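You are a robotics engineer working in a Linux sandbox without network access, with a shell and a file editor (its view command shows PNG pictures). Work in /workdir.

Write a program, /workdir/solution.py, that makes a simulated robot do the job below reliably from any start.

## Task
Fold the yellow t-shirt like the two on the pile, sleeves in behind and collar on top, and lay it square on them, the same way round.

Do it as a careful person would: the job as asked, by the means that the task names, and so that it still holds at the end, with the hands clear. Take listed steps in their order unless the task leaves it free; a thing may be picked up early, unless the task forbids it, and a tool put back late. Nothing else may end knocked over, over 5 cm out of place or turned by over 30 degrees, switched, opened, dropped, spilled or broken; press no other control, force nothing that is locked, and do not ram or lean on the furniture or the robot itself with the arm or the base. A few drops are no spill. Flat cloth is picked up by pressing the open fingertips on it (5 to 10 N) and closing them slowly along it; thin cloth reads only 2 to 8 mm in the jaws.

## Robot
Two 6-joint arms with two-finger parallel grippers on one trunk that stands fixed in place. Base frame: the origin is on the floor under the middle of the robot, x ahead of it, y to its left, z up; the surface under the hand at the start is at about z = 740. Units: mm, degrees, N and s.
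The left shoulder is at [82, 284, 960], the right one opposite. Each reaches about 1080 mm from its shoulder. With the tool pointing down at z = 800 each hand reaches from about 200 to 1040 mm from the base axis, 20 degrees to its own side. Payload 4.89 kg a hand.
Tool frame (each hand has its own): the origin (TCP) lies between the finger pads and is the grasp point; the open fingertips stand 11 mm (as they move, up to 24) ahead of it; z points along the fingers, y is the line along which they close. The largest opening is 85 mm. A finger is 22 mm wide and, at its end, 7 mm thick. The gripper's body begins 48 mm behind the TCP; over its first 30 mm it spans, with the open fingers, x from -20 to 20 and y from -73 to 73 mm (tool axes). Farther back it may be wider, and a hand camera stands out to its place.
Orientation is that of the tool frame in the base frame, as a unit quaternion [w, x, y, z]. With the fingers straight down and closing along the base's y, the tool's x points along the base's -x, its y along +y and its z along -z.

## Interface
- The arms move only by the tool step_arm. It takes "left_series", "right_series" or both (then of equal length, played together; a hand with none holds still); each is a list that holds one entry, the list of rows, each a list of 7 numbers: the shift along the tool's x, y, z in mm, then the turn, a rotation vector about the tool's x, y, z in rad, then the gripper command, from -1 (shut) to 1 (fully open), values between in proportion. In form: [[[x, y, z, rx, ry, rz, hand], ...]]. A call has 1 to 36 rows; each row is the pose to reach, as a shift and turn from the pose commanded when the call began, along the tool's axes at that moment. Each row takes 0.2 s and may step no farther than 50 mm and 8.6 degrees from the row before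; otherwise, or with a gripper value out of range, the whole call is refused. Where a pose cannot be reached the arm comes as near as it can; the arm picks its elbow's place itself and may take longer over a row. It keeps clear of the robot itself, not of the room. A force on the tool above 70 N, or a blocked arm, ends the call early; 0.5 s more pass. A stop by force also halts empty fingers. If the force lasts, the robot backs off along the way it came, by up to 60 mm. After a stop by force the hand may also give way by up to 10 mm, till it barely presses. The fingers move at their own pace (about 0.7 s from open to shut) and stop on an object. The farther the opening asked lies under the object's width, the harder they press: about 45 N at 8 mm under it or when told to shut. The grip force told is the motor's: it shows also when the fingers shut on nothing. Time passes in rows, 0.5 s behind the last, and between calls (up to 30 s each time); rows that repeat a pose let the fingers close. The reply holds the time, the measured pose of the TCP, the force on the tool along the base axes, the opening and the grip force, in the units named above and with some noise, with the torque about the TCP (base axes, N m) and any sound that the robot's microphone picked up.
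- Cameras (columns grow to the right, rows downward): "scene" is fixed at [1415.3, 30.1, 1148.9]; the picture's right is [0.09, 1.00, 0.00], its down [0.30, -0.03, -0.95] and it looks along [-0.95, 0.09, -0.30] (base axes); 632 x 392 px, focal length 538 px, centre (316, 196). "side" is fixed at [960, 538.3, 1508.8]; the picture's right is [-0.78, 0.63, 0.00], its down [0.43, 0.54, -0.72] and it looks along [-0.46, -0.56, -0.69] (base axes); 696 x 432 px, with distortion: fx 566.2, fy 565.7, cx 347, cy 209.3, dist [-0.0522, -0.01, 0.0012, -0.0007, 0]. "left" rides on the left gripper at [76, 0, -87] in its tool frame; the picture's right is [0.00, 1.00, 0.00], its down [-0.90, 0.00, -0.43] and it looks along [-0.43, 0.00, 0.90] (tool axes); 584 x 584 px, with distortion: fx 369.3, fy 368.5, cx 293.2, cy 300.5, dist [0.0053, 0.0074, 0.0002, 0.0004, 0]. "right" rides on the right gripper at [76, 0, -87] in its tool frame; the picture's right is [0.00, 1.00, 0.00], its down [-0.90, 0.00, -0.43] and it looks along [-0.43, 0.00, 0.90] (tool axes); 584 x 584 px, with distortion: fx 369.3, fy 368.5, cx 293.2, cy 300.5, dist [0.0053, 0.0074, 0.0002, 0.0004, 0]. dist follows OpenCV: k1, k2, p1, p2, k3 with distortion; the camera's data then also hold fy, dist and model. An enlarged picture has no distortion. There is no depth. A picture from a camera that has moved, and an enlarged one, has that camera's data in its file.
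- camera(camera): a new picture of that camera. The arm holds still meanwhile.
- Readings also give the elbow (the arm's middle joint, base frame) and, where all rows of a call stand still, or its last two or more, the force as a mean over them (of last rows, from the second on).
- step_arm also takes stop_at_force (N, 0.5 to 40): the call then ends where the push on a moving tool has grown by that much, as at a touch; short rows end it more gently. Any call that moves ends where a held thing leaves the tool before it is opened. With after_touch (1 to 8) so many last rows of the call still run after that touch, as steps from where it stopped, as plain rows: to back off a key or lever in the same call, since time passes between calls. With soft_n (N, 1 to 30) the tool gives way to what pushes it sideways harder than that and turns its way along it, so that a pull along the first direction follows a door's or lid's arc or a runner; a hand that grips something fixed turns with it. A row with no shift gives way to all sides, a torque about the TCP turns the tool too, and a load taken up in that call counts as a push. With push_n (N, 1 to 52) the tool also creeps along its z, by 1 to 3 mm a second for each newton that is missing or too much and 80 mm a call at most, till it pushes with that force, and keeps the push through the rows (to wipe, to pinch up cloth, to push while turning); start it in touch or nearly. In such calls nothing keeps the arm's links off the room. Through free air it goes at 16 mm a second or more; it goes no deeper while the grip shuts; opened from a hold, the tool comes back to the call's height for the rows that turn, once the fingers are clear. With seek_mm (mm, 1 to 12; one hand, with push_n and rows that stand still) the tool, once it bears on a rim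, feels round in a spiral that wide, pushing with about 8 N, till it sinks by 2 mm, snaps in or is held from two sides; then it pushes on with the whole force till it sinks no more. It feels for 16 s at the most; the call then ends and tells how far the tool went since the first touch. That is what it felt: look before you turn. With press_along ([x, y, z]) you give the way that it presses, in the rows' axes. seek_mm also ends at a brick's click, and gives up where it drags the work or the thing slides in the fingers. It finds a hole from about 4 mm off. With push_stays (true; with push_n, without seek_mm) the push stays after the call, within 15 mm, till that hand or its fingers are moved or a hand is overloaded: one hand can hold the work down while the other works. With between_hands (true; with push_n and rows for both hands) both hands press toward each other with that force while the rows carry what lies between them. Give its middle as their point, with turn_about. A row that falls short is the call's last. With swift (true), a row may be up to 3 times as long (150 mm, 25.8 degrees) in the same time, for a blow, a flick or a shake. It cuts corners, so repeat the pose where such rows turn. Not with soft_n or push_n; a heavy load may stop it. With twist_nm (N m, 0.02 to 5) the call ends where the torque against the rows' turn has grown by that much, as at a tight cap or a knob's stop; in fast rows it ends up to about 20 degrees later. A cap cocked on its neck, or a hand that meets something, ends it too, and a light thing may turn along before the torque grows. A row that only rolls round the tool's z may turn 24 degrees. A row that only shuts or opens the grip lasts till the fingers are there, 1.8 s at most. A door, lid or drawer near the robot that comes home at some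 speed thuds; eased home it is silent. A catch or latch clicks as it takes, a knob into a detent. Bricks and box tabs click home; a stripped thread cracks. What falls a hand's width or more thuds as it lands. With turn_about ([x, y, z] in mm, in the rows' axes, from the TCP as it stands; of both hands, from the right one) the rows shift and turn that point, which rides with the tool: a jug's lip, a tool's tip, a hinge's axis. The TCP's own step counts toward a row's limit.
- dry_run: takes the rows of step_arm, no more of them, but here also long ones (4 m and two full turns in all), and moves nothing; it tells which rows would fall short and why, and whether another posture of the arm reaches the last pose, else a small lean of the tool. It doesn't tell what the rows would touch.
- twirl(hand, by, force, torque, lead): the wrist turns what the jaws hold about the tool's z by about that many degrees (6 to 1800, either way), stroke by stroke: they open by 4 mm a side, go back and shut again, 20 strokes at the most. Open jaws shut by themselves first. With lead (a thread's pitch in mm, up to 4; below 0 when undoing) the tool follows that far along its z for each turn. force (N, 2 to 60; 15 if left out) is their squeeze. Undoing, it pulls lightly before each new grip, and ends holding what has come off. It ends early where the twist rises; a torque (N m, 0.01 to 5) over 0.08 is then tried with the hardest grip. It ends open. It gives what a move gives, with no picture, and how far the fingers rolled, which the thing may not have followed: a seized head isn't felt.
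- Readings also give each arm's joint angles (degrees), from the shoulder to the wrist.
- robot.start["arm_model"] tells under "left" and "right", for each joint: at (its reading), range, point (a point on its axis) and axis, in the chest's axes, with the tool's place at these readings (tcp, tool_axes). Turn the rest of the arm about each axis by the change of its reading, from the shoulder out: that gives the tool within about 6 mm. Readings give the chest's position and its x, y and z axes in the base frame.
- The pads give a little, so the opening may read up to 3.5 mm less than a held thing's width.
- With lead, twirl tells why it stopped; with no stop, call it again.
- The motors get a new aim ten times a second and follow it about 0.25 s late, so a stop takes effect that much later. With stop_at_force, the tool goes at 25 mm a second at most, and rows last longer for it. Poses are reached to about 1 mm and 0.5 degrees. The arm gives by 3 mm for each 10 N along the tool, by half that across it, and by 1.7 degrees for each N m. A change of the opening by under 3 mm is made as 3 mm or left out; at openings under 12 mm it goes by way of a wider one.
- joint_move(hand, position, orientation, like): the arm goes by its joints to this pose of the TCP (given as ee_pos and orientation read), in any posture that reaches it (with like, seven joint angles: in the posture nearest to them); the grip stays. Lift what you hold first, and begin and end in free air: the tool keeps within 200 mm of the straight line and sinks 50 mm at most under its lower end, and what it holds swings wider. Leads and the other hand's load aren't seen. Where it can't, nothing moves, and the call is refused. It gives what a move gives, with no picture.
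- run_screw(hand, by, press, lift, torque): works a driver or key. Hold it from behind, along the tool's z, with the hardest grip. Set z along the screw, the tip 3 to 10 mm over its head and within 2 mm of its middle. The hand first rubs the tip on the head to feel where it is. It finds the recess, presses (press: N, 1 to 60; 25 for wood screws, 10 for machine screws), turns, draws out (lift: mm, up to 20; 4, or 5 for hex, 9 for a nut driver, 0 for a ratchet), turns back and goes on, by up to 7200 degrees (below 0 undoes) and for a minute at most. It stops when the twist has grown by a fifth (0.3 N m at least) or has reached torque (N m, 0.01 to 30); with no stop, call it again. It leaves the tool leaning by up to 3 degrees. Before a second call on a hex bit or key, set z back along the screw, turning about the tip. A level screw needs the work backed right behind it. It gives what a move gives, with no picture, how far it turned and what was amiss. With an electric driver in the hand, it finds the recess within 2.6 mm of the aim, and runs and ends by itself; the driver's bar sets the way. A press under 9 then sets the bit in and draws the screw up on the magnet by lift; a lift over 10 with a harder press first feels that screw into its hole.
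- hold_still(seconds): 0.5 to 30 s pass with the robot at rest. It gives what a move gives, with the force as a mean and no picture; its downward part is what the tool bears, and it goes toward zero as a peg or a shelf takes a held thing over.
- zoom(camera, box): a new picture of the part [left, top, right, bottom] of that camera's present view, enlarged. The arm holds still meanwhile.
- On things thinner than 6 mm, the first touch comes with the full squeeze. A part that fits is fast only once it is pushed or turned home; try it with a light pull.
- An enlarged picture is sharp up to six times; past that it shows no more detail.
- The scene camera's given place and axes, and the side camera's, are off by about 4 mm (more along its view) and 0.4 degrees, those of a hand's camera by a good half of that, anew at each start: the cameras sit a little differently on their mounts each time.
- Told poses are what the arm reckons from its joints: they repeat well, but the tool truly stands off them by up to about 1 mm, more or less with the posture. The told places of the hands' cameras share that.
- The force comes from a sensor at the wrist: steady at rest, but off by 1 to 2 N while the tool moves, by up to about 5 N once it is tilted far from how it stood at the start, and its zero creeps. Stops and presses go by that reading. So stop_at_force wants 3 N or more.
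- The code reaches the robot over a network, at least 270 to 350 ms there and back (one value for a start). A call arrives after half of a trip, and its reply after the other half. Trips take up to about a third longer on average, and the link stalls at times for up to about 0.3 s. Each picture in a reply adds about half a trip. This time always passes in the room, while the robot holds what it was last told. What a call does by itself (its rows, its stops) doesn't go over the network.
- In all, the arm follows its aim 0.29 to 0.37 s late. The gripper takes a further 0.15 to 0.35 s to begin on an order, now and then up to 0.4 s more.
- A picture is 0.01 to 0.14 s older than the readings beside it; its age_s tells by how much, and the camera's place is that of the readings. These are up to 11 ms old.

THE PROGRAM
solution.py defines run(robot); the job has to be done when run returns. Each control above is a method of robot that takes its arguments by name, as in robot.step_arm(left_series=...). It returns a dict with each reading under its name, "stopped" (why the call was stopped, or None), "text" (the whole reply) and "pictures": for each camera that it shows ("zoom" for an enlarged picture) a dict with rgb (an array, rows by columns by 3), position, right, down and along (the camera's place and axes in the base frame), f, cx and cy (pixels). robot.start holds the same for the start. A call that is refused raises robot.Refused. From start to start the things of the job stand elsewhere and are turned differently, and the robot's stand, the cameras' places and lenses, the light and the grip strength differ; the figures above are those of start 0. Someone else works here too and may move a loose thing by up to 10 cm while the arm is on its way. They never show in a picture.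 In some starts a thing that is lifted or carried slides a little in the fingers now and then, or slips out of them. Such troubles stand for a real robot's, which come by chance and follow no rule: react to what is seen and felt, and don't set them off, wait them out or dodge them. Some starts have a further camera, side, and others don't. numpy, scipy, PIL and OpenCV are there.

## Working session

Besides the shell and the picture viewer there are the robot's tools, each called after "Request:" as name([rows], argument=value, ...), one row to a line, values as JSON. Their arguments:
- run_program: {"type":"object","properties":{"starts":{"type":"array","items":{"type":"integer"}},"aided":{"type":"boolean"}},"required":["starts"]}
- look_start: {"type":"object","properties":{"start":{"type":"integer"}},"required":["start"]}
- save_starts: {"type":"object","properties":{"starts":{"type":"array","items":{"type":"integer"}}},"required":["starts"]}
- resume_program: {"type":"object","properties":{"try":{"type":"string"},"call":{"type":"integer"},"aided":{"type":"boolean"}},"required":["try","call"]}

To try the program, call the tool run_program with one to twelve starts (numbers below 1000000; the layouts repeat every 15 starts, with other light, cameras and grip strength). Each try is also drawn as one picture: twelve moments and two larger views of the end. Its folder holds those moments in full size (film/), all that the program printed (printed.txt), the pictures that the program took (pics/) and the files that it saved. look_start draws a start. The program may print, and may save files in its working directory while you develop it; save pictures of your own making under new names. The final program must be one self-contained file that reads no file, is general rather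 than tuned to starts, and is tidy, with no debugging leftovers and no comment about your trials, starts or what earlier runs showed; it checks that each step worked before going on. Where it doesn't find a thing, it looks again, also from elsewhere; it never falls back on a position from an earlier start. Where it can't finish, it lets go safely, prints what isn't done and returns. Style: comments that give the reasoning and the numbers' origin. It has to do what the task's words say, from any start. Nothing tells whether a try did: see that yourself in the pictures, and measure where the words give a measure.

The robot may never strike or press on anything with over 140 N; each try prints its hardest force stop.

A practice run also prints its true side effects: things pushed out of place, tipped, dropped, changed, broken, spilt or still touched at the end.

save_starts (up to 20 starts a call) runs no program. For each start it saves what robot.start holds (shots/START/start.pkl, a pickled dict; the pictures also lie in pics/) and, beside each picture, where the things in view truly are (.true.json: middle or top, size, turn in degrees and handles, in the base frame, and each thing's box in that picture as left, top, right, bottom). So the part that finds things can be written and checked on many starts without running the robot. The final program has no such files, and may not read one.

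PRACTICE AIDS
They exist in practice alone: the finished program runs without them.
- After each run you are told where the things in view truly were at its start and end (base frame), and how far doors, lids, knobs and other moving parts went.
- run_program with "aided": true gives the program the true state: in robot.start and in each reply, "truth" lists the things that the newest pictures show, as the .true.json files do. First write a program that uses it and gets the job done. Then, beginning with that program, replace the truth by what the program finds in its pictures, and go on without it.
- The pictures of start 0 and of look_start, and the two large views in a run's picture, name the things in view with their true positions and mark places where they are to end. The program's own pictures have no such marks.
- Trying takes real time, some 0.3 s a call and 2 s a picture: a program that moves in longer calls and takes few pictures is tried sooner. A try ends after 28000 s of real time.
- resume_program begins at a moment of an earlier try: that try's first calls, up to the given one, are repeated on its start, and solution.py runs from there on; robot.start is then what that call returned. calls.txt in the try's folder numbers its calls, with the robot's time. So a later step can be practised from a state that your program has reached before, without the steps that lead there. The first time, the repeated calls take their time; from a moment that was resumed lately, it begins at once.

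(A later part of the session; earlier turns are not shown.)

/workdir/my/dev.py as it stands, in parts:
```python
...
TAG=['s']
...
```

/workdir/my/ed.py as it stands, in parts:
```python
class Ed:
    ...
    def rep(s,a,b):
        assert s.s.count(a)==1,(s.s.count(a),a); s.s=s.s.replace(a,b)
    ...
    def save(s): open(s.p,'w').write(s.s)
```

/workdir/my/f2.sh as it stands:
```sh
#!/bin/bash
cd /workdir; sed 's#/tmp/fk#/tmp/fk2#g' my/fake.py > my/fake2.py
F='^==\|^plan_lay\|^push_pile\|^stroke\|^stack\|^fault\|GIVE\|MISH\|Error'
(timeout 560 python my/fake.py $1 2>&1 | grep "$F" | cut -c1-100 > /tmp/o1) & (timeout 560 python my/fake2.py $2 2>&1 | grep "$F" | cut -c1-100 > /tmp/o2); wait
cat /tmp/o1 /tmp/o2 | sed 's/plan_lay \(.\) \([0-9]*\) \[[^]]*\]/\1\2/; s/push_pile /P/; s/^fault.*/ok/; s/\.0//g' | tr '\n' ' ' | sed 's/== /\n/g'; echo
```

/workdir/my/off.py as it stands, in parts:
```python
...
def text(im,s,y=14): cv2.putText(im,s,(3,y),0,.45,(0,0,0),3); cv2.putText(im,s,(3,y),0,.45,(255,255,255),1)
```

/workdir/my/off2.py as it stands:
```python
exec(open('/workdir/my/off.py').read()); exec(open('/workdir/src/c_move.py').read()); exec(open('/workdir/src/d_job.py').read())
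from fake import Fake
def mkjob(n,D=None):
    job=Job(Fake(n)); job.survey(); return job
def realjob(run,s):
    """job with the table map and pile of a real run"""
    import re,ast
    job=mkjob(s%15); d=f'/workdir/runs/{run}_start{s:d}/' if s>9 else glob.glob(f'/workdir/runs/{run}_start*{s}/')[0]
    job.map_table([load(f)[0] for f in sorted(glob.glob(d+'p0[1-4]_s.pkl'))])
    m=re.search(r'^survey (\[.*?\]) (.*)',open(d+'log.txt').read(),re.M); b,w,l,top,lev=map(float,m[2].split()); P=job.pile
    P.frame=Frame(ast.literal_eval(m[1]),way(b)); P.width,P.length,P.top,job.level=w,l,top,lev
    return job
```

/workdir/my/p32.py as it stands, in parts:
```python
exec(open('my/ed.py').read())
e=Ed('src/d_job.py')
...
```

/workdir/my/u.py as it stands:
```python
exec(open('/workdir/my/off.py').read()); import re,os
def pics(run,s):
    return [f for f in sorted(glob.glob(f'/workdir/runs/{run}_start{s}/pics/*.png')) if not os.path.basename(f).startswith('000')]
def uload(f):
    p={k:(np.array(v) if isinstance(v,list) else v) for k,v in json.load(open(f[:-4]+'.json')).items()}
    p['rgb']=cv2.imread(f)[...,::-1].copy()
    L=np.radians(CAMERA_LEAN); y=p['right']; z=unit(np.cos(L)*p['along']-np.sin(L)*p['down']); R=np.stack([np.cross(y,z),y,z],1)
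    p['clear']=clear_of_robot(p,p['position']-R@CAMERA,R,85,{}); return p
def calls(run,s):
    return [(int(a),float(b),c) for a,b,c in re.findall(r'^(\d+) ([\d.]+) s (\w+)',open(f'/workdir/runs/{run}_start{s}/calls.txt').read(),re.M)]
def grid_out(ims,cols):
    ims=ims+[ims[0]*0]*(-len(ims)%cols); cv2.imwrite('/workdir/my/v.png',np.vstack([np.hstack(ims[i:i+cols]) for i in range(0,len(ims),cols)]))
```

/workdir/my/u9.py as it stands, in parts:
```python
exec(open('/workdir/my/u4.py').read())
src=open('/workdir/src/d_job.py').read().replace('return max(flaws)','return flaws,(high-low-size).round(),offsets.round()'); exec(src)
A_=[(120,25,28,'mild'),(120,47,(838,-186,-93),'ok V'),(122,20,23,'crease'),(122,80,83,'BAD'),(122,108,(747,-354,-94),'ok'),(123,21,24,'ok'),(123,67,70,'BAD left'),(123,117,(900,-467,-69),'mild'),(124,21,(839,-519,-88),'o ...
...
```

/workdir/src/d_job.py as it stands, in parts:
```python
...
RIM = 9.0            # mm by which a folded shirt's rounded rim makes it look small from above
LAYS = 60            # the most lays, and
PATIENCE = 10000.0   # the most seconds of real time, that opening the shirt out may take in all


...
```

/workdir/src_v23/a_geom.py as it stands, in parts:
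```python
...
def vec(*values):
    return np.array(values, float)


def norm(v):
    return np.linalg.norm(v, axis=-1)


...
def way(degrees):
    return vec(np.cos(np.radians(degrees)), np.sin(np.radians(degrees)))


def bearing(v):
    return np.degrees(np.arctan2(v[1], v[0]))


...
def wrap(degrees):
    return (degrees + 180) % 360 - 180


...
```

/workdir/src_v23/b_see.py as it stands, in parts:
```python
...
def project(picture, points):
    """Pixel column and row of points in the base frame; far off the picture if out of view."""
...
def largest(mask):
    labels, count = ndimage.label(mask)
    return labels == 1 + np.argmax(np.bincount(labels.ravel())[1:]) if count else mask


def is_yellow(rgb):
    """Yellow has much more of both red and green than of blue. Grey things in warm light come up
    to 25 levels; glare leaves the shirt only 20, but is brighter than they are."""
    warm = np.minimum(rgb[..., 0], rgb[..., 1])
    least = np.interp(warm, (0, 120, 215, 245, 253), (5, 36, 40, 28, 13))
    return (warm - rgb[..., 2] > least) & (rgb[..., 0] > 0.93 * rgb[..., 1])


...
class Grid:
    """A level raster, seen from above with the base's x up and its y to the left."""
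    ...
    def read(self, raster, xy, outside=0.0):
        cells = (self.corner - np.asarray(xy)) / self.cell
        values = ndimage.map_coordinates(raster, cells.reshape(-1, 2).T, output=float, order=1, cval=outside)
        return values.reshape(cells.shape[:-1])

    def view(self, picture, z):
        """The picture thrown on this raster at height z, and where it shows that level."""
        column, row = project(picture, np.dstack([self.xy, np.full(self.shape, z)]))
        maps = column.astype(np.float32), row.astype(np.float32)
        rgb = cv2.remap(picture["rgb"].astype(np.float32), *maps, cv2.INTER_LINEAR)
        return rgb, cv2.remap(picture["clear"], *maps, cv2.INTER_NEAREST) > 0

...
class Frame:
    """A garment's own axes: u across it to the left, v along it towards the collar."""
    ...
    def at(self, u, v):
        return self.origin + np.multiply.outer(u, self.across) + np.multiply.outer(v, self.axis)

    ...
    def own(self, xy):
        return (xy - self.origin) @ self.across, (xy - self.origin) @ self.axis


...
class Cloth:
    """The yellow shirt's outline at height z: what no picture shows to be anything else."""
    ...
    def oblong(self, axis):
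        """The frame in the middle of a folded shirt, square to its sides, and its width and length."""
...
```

Request:
run_program(starts=[150,152,153,154,155,157,158,159,160,161,162,163], aided=false)

```text
start 150: the program ran to its end; ended at 1088 s after 407 calls; force stops 1, the hardest at 70 N; side effects: none; picture: runs/028_start150/film.png
truly, at the start (base frame, mm): yellow t-shirt middle [801.0, 66.0, 762.0], its own corners (two of the hem, then the upper outer ends) [[767.0, 85.0, 742.0], [749.0, 69.0, 742.0], [782.0, -22.0, 741.0], [730.0, 183.0, 743.0]], the middle of its top edge [817.0, 114.0, 741.0], 27% lying open; folded red t-shirt middle [839.0, -186.0, 771.0], turned -93.0 degrees
truly, at the end (base frame, mm): yellow t-shirt middle [818.0, -190.0, 795.0], its own corners (two of the hem, then the upper outer ends) [[923.0, -178.0, 801.0], [929.0, -232.0, 803.0], [813.0, -239.0, 790.0], [858.0, -178.0, 807.0]], the middle of its top edge [909.0, -198.0, 790.0], 27% lying open; folded red t-shirt middle [839.0, -186.0, 771.0], turned -93.0 degrees; folded blue t-shirt middle [849.0, -186.0, 750.0], turned -96.0 degrees
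The yellow t-shirt lies folded on the pile.

start 152: the program ran to its end; ended at 344 s after 146 calls; force stops 0; side effects: none; picture: runs/028_start152/film.png
truly, at the start (base frame, mm): yellow t-shirt middle [703.0, -82.0, 762.0], its own corners (two of the hem, then the upper outer ends) [[664.0, -74.0, 742.0], [652.0, -94.0, 741.0], [710.0, -173.0, 741.0], [601.0, 9.0, 743.0]], the middle of its top edge [704.0, -32.0, 741.0], 27% lying open; folded red t-shirt middle [740.0, -361.0, 771.0], turned -90.0 degrees; folded blue t-shirt middle [750.0, -358.0, 750.0], turned -92.0 degrees
truly, at the end (base frame, mm): yellow t-shirt middle [705.0, -368.0, 796.0], its own corners (two of the hem, then the upper outer ends) [[786.0, -333.0, 797.0], [812.0, -380.0, 794.0], [696.0, -410.0, 797.0], [705.0, -315.0, 790.0]], the middle of its top edge [809.0, -369.0, 791.0], 26% lying open; folded red t-shirt middle [727.0, -366.0, 771.0], turned -90.0 degrees; folded blue t-shirt middle [736.0, -362.0, 750.0], turned -92.0 degrees
The yellow t-shirt lies folded on the pile.

start 153: the program ran to its end; ended at 334 s after 131 calls; force stops 0; side effects: none; picture: runs/028_start153/film.png
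truly, at the start (base frame, mm): yellow t-shirt middle [844.0, -177.0, 762.0], its own corners (two of the hem, then the upper outer ends) [[804.0, -176.0, 742.0], [796.0, -198.0, 741.0], [867.0, -265.0, 741.0], [727.0, -105.0, 743.0]], the middle of its top edge [836.0, -127.0, 741.0], 27% lying open; folded red t-shirt middle [880.0, -485.0, 771.0], turned -69.0 degrees; folded blue t-shirt middle [888.0, -476.0, 750.0], turned -72.0 degrees
truly, at the end (base frame, mm): yellow t-shirt middle [870.0, -492.0, 794.0], its own corners (two of the hem, then the upper outer ends) [[961.0, -437.0, 792.0], [969.0, -510.0, 798.0], [874.0, -517.0, 789.0], [861.0, -438.0, 790.0]], the middle of its top edge [969.0, -455.0, 790.0], 27% lying open; folded red t-shirt middle [881.0, -482.0, 771.0], turned -71.0 degrees; folded blue t-shirt middle [890.0, -476.0, 750.0], turned -72.0 degrees
The yellow t-shirt lies folded on the pile.

start 154: the program ran to its end; ended at 961 s after 339 calls; force stops 0; side effects: none; picture: runs/028_start154/film.png
truly, at the start (base frame, mm): yellow t-shirt middle [794.0, -222.0, 762.0], its own corners (two of the hem, then the upper outer ends) [[755.0, -217.0, 742.0], [744.0, -238.0, 741.0], [807.0, -312.0, 741.0], [686.0, -137.0, 742.0]], the middle of its top edge [791.0, -172.0, 741.0], 28% lying open; folded red t-shirt middle [828.0, -522.0, 771.0], turned -88.0 degrees; folded blue t-shirt middle [838.0, -517.0, 750.0], turned -90.0 degrees
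truly, at the end (base frame, mm): yellow t-shirt middle [828.0, -525.0, 795.0], its own corners (two of the hem, then the upper outer ends) [[948.0, -505.0, 813.0], [902.0, -582.0, 794.0], [837.0, -567.0, 790.0], [799.0, -515.0, 787.0]], the middle of its top edge [927.0, -526.0, 804.0], 27% lying open; folded red t-shirt middle [839.0, -521.0, 771.0], turned -91.0 degrees; folded blue t-shirt middle [845.0, -519.0, 750.0], turned -92.0 degrees
Not neat yet: it is creased
The yellow t-shirt lies folded on the pile.

start 155: the program ran to its end; ended at 310 s after 127 calls; force stops 0; side effects: none; picture: runs/028_start155/film.png
truly, at the start (base frame, mm): yellow t-shirt middle [708.0, 26.0, 762.0], its own corners (two of the hem, then the upper outer ends) [[669.0, 34.0, 742.0], [657.0, 13.0, 742.0], [715.0, -65.0, 741.0], [607.0, 117.0, 743.0]], the middle of its top edge [709.0, 76.0, 741.0], 27% lying open; folded red t-shirt middle [791.0, -253.0, 771.0], turned -112.0 degrees; folded blue t-shirt middle [800.0, -249.0, 750.0], turned -114.0 degrees
truly, at the end (base frame, mm): yellow t-shirt middle [768.0, -241.0, 794.0], its own corners (two of the hem, then the upper outer ends) [[876.0, -268.0, 796.0], [830.0, -300.0, 794.0], [745.0, -262.0, 793.0], [803.0, -204.0, 790.0]], the middle of its top edge [864.0, -279.0, 798.0], 28% lying open; folded red t-shirt middle [780.0, -249.0, 771.0], turned -113.0 degrees; folded blue t-shirt middle [789.0, -247.0, 750.0], turned -115.0 degrees
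The yellow t-shirt lies folded on the pile.

start 157: the program ran to its end; ended at 288 s after 122 calls; force stops 0; side effects: none; picture: runs/028_start157/film.png
truly, at the start (base frame, mm): yellow t-shirt middle [733.0, 359.0, 762.0], its own corners (two of the hem, then the upper outer ends) [[696.0, 372.0, 742.0], [682.0, 352.0, 741.0], [731.0, 268.0, 741.0], [647.0, 466.0, 734.0]], the middle of its top edge [739.0, 409.0, 741.0], 27% lying open; folded red t-shirt middle [784.0, 62.0, 771.0], turned -79.0 degrees; folded blue t-shirt middle [795.0, 74.0, 750.0], turned -82.0 degrees
truly, at the end (base frame, mm): yellow t-shirt middle [777.0, 59.0, 794.0], its own corners (two of the hem, then the upper outer ends) [[848.0, 105.0, 791.0], [880.0, 48.0, 793.0], [802.0, 22.0, 791.0], [787.0, 108.0, 790.0]], the middle of its top edge [886.0, 78.0, 797.0], 28% lying open; folded red t-shirt middle [784.0, 62.0, 771.0], turned -79.0 degrees; folded blue t-shirt middle [795.0, 74.0, 750.0], turned -82.0 degrees
The yellow t-shirt lies folded on the pile.

start 158: the program ran to its end; ended at 405 s after 154 calls; force stops 0; side effects: none; picture: runs/028_start158/film.png
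truly, at the start (base frame, mm): yellow t-shirt middle [842.0, -170.0, 762.0], its own corners (two of the hem, then the upper outer ends) [[802.0, -172.0, 742.0], [796.0, -195.0, 741.0], [871.0, -256.0, 741.0], [721.0, -106.0, 743.0]], the middle of its top edge [830.0, -121.0, 741.0], 27% lying open
truly, at the end (base frame, mm): yellow t-shirt middle [796.0, -483.0, 794.0], its own corners (two of the hem, then the upper outer ends) [[910.0, -489.0, 795.0], [877.0, -555.0, 793.0], [814.0, -488.0, 796.0], [819.0, -433.0, 791.0]], the middle of its top edge [894.0, -508.0, 796.0], 27% lying open; folded red t-shirt middle [799.0, -478.0, 771.0], turned -111.0 degrees; folded blue t-shirt middle [806.0, -477.0, 750.0], turned -111.0 degrees
The yellow t-shirt lies folded on the pile.

start 159: the program ran to its end; ended at 359 s after 138 calls; force stops 0; side effects: none; picture: runs/028_start159/film.png
truly, at the start (base frame, mm): yellow t-shirt middle [836.0, -206.0, 762.0], its own corners (two of the hem, then the upper outer ends) [[798.0, -200.0, 742.0], [786.0, -221.0, 742.0], [847.0, -296.0, 741.0], [731.0, -119.0, 743.0]], the middle of its top edge [835.0, -156.0, 741.0], 27% lying open; folded red t-shirt middle [894.0, -497.0, 771.0], turned -78.0 degrees
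truly, at the end (base frame, mm): yellow t-shirt middle [871.0, -511.0, 794.0], its own corners (two of the hem, then the upper outer ends) [[979.0, -481.0, 792.0], [978.0, -524.0, 794.0], [851.0, -513.0, 789.0], [900.0, -433.0, 790.0]], the middle of its top edge [964.0, -495.0, 795.0], 28% lying open; folded red t-shirt middle [887.0, -499.0, 771.0], turned -78.0 degrees; folded blue t-shirt middle [897.0, -490.0, 750.0], turned -79.0 degrees
The yellow t-shirt lies folded on the pile.

start 160: the program ran to its end; ended at 274 s after 118 calls; force stops 0; side effects: none; picture: runs/028_start160/film.png
truly, at the start (base frame, mm): yellow t-shirt middle [743.0, 20.0, 766.0], its own corners (two of the hem, then the upper outer ends) [[707.0, 34.0, 742.0], [694.0, 14.0, 742.0], [750.0, -66.0, 741.0], [648.0, 110.0, 741.0]], the middle of its top edge [748.0, 75.0, 741.0], 24% lying open; folded red t-shirt middle [766.0, -286.0, 771.0], turned -95.0 degrees; folded blue t-shirt middle [776.0, -287.0, 750.0], turned -97.0 degrees
truly, at the end (base frame, mm): yellow t-shirt middle [760.0, -279.0, 795.0], its own corners (two of the hem, then the upper outer ends) [[862.0, -263.0, 789.0], [855.0, -335.0, 790.0], [777.0, -334.0, 797.0], [779.0, -228.0, 790.0]], the middle of its top edge [865.0, -291.0, 783.0], 25% lying open; folded red t-shirt middle [766.0, -286.0, 771.0], turned -95.0 degrees; folded blue t-shirt middle [776.0, -287.0, 750.0], turned -97.0 degrees
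The yellow t-shirt lies folded on the pile.

start 161: the program ran to its end; ended at 312 s after 131 calls; force stops 0; side effects: none; picture: runs/028_start161/film.png
truly, at the start (base frame, mm): yellow t-shirt middle [736.0, 29.0, 766.0], its own corners (two of the hem, then the upper outer ends) [[699.0, 38.0, 742.0], [688.0, 17.0, 742.0], [753.0, -56.0, 741.0], [631.0, 106.0, 741.0]], the middle of its top edge [735.0, 84.0, 741.0], 24% lying open; folded red t-shirt middle [746.0, -256.0, 771.0], turned -82.0 degrees; folded blue t-shirt middle [757.0, -245.0, 750.0], turned -84.0 degrees
truly, at the end (base frame, mm): yellow t-shirt middle [732.0, -255.0, 794.0], its own corners (two of the hem, then the upper outer ends) [[822.0, -198.0, 792.0], [837.0, -266.0, 791.0], [726.0, -281.0, 794.0], [737.0, -243.0, 786.0]], the middle of its top edge [836.0, -250.0, 789.0], 26% lying open; folded red t-shirt middle [746.0, -256.0, 771.0], turned -82.0 degrees; folded blue t-shirt middle [757.0, -245.0, 750.0], turned -84.0 degrees
The yellow t-shirt lies folded on the pile.

start 162: the program ran to its end; ended at 1674 s after 639 calls; force stops 1, the hardest at 70 N; side effects: none; picture: runs/028_start162/film.png
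truly, at the start (base frame, mm): yellow t-shirt middle [759.0, -105.0, 762.0], its own corners (two of the hem, then the upper outer ends) [[720.0, -97.0, 742.0], [708.0, -118.0, 742.0], [766.0, -196.0, 741.0], [658.0, -13.0, 743.0]], the middle of its top edge [760.0, -55.0, 741.0], 27% lying open; folded red t-shirt middle [807.0, -430.0, 771.0], turned -114.0 degrees; folded blue t-shirt middle [817.0, -425.0, 750.0], turned -116.0 degrees
truly, at the end (base frame, mm): yellow t-shirt middle [468.0, -325.0, 747.0], its own corners (two of the hem, then the upper outer ends) [[316.0, -513.0, 742.0], [457.0, -487.0, 744.0], [544.0, -332.0, 741.0], [339.0, -166.0, 760.0]], the middle of its top edge [535.0, -155.0, 742.0], 65% lying open
Not neat yet: its edges are off the pile's
Not done: the yellow t-shirt is not neatly on the pile; the shirt could not be laid out flat

start 163: the program ran to its end; ended at 614 s after 245 calls; force stops 0; side effects: none; picture: runs/028_start163/film.png
truly, at the start (base frame, mm): yellow t-shirt middle [696.0, 330.0, 762.0], its own corners (two of the hem, then the upper outer ends) [[660.0, 346.0, 742.0], [645.0, 328.0, 742.0], [685.0, 240.0, 741.0], [615.0, 440.0, 743.0]], the middle of its top edge [708.0, 379.0, 741.0], 27% lying open; folded red t-shirt middle [749.0, 60.0, 771.0], turned -64.0 degrees
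truly, at the end (base frame, mm): yellow t-shirt middle [724.0, 57.0, 793.0], its own corners (two of the hem, then the upper outer ends) [[783.0, 144.0, 795.0], [832.0, 64.0, 792.0], [714.0, 67.0, 795.0], [722.0, 154.0, 790.0]], the middle of its top edge [814.0, 110.0, 788.0], 28% lying open; folded red t-shirt middle [749.0, 60.0, 771.0], turned -64.0 degrees; folded blue t-shirt middle [756.0, 65.0, 750.0], turned -67.0 degrees
The yellow t-shirt lies folded on the pile.
```

```bash
cd /workdir; cat > my/u11.py <<'E'
exec(open('/workdir/my/u4.py').read())
T={150:(839,-186,-93),152:(727,-366,-90),153:(881,-482,-71),154:(839,-521,-91),155:(780,-249,-113),157:(784,62,-79),158:(799,-478,-111),159:(887,-499,-78),160:(766,-286,-95),161:(746,-256,-82),163:(749,60,-64)}
N={150:(909,-198),152:(809,-369),153:(969,-455),154:(927,-526),155:(864,-279),157:(886,78),158:(894,-508),159:(964,-495),160:(865,-291),161:(836,-250),163:(814,110)}
ims=[]; k=1.05
print('start  size-diff(w,l)  edge offsets (right,left,fold,collar; + = beyond pile)  askew stick neck_u')
for s,(x,y,a) in T.items():
    F=Frame((x,y),way(a+90)); p=uload(pics('028',s)[-1]); c=Cloth(Grid(F.origin,250,1.),[p],797.)
    u,v=F.own(c.edge); fr,w,l=c.oblong(F.axis); ac=fr.own(c.edge)[0]
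    print(s,np.round([np.ptp(u)-189,np.ptp(v)-229]).astype(int),np.round([-u.min()-94.5,u.max()-94.5,-v.min()-114.5,v.max()-114.5]).astype(int),round(wrap(bearing(fr.axis)-a-90),1),round(abs(ac).max()-w/2),round(float(fr.own(vec(*N[s]))[0])),'cam off',round(norm(p['position'][:2]-F.origin)))
    U,V=np.meshgrid(np.arange(135,-135,-1/k),np.arange(150,-150,-1/k)); col,row=project(p,np.dstack([F.at(U,V),np.full(U.shape,797.)]))
    rgb=cv2.remap(p['rgb'].astype('f4'),col.astype('f4'),row.astype('f4'),cv2.INTER_CUBIC); m=is_yellow(rgb); L=rgb[...,0]+rgb[...,1]; md=np.median(L[m])
    im=bgr(np.clip(rgb*np.clip((1+1.6*(L/md-1))/(L/md+1e-6),0.2,1.3)[...,None]**m[...,None]*(400/md),0,255)).copy()
    cv2.rectangle(im,(int(40.5*k),int(35.5*k)),(int(229.5*k),int(264.5*k)),(255,0,0),1); text(im,str(s)); ims.append(im)
grid_out(ims,6)
E
python3 my/u11.py 2>&1 | tail -13
```

```text
start  size-diff(w,l)  edge offsets (right,left,fold,collar; + = beyond pile)  askew stick neck_u
150 [ -4 -10] [  5  -9   9 -19] 0.9 3 -3 cam off 165
152 [ 5 -7] [  4   0  11 -19] 2.4 2 -7 cam off 52
153 [ 3 -5] [ 9 -6  3 -8] -0.5 2 5 cam off 155
154 [15  1] [10  5  1  0] -2.2 8 5 cam off 104
155 [ 7 -4] [  1   6   7 -11] -0.3 2 4 cam off 106
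157 [ 8 14] [11 -3 -1 15] 2.0 6 -4 cam off 159
158 [  9 -11] [ 12  -3 -13   2] 0.6 5 13 cam off 101
159 [ 11 -10] [ 16  -5  13 -22] -1.1 3 1 cam off 161
160 [ -9 -10] [-11   1  -7  -3] -1.5 3 -1 cam off 51
161 [-3 -8] [-2 -1  0 -8] -0.9 3 -4 cam off 49
163 [17 -2] [  8   9  18 -20] 3.4 5 7 cam off 104
```

View /workdir/my/v.png

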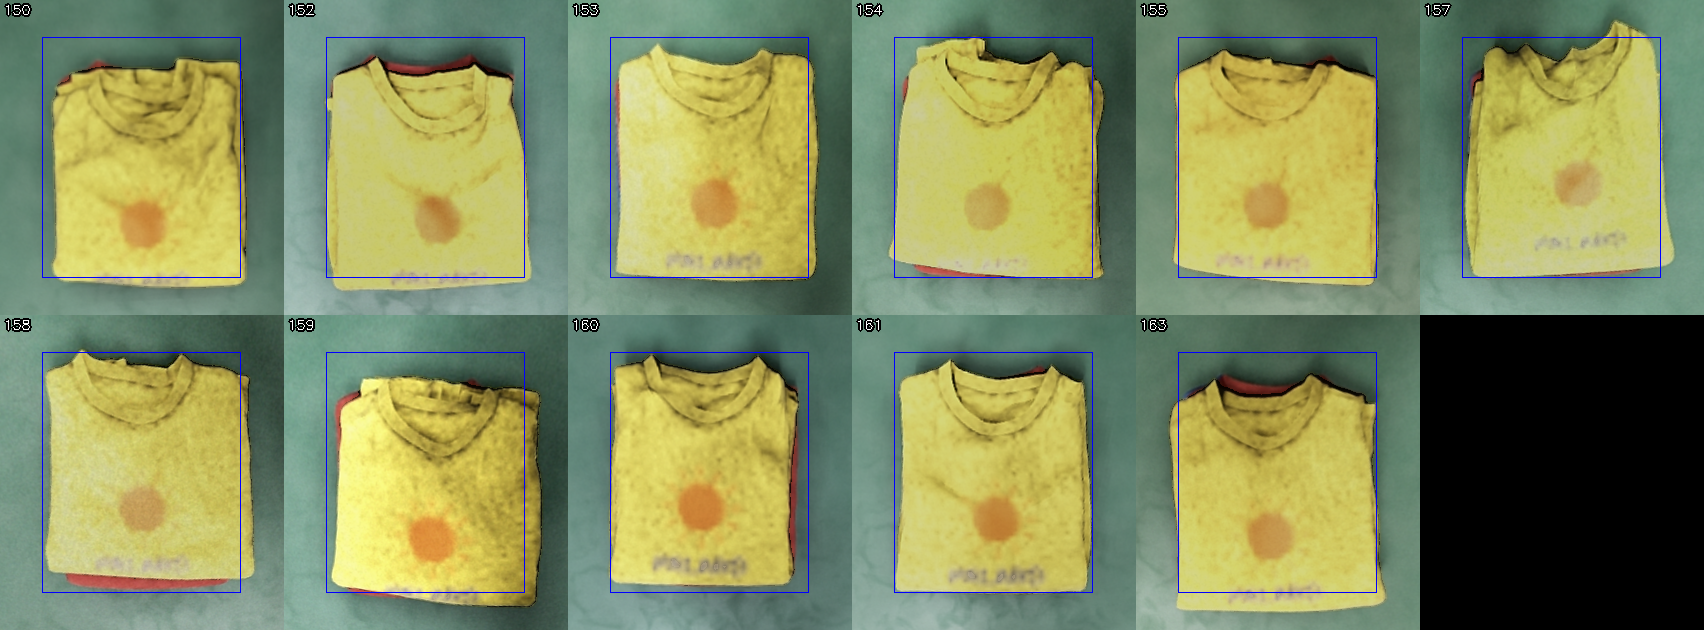

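```bash
cd /workdir; cut -d' ' -f4- runs/028_start162/calls.txt | sort | uniq -c | sort -rn | head -5; cat > my/u12.py <<'E'
exec(open('/workdir/my/u4.py').read())
ims=[]; size=118
for s in (162,150,163):
    P=pics('028',s); last=None
    for k in range(6,len(P)):
        p=uload(P[k]); g=Grid(p['position'][:2],600,6.); rgb,seen=g.view(p,745.); m=largest(is_yellow(rgb)&seen)
        if m.sum()<200 or p['position'][2]<1330: continue
        g=Grid(g.xy[m].mean(0),300,600/size); im=bgr(g.view(p,745.)[0].astype('u1'))[:size,:size].copy(); text(im,f'{s} {k}'); ims.append(im)
    ims+=[ims[0]*0]*(-len(ims)%12)
grid_out(ims,12)
E
python3 my/u12.py
```

```text
    345 step_arm
    203 hold_still
     91 camera
```

View /workdir/my/v.png

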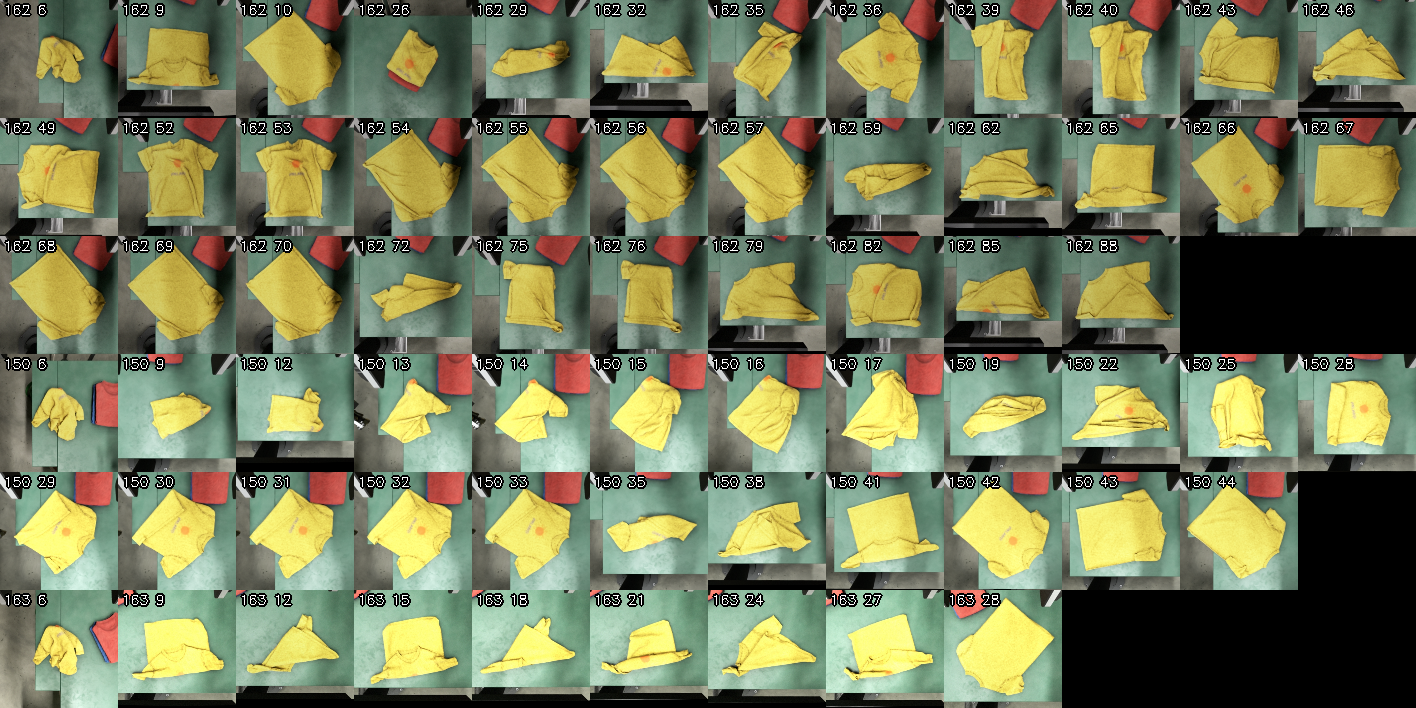

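```bash
cd /workdir; python3 - <<'E'
exec(open('my/ed.py').read())
e=Ed('src/d_job.py')
e.rep('''LAYS = 60            # the most lays, and
PATIENCE = 10000.0   # the most seconds of real time, that opening the shirt out may take in all
''','''LAYS = 60            # the most lays to open the shirt out; two to ten do as a rule
PATIENCE = 20000.0   # s of real time for them, which leaves enough of the 28000 allowed to finish
''')
e.save()
E
my/mk.sh e0; timeout 200 my/f2.sh 0 13 | sed 's/ (\[[^)]*))//g' | cut -c1-120; my/mk.sh; diff runs/028_start152/solution.py solution.py; python3 -c "
import importlib.util as u; s=u.spec_from_file_location('s','solution.py'); m=u.module_from_spec(s); s.loader.exec_module(m); print(callable(m.run))"; grep -c "open(\|truth\|TAG\|Spy" solution.py
```

```text
start 0 sim 215 cpu 9.5 E20 H20 stack stroke 32 1120 912 stroke 54 1120 912 ok 
start 13 sim 220 cpu 7.1 E20 H20 stack stroke 32 912 1120 stroke 54 912 1120 ok 
845,846c845,846
< LAYS = 60            # the most lays, and
< PATIENCE = 10000.0   # the most seconds of real time, that opening the shirt out may take in all
---
> LAYS = 60            # the most lays to open the shirt out; two to ten do as a rule
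> PATIENCE = 20000.0   # s of real time for them, which leaves enough of the 28000 allowed to finish
True
0
```

```bash
cd /workdir && wc -l solution.py && python -c "import solution; print('imports ok', callable(solution.run))" && grep -n "PATIENCE" solution.py; grep -nE "open\(|imwrite|pickle|truth|\.save\(" solution.py | head
```

```text
1851 solution.py
imports ok True
846:PATIENCE = 20000.0   # s of real time for them, which leaves enough of the 28000 allowed to finish
901:        return max(self.lays / LAYS, (time.monotonic() - self.began) / PATIENCE)
```

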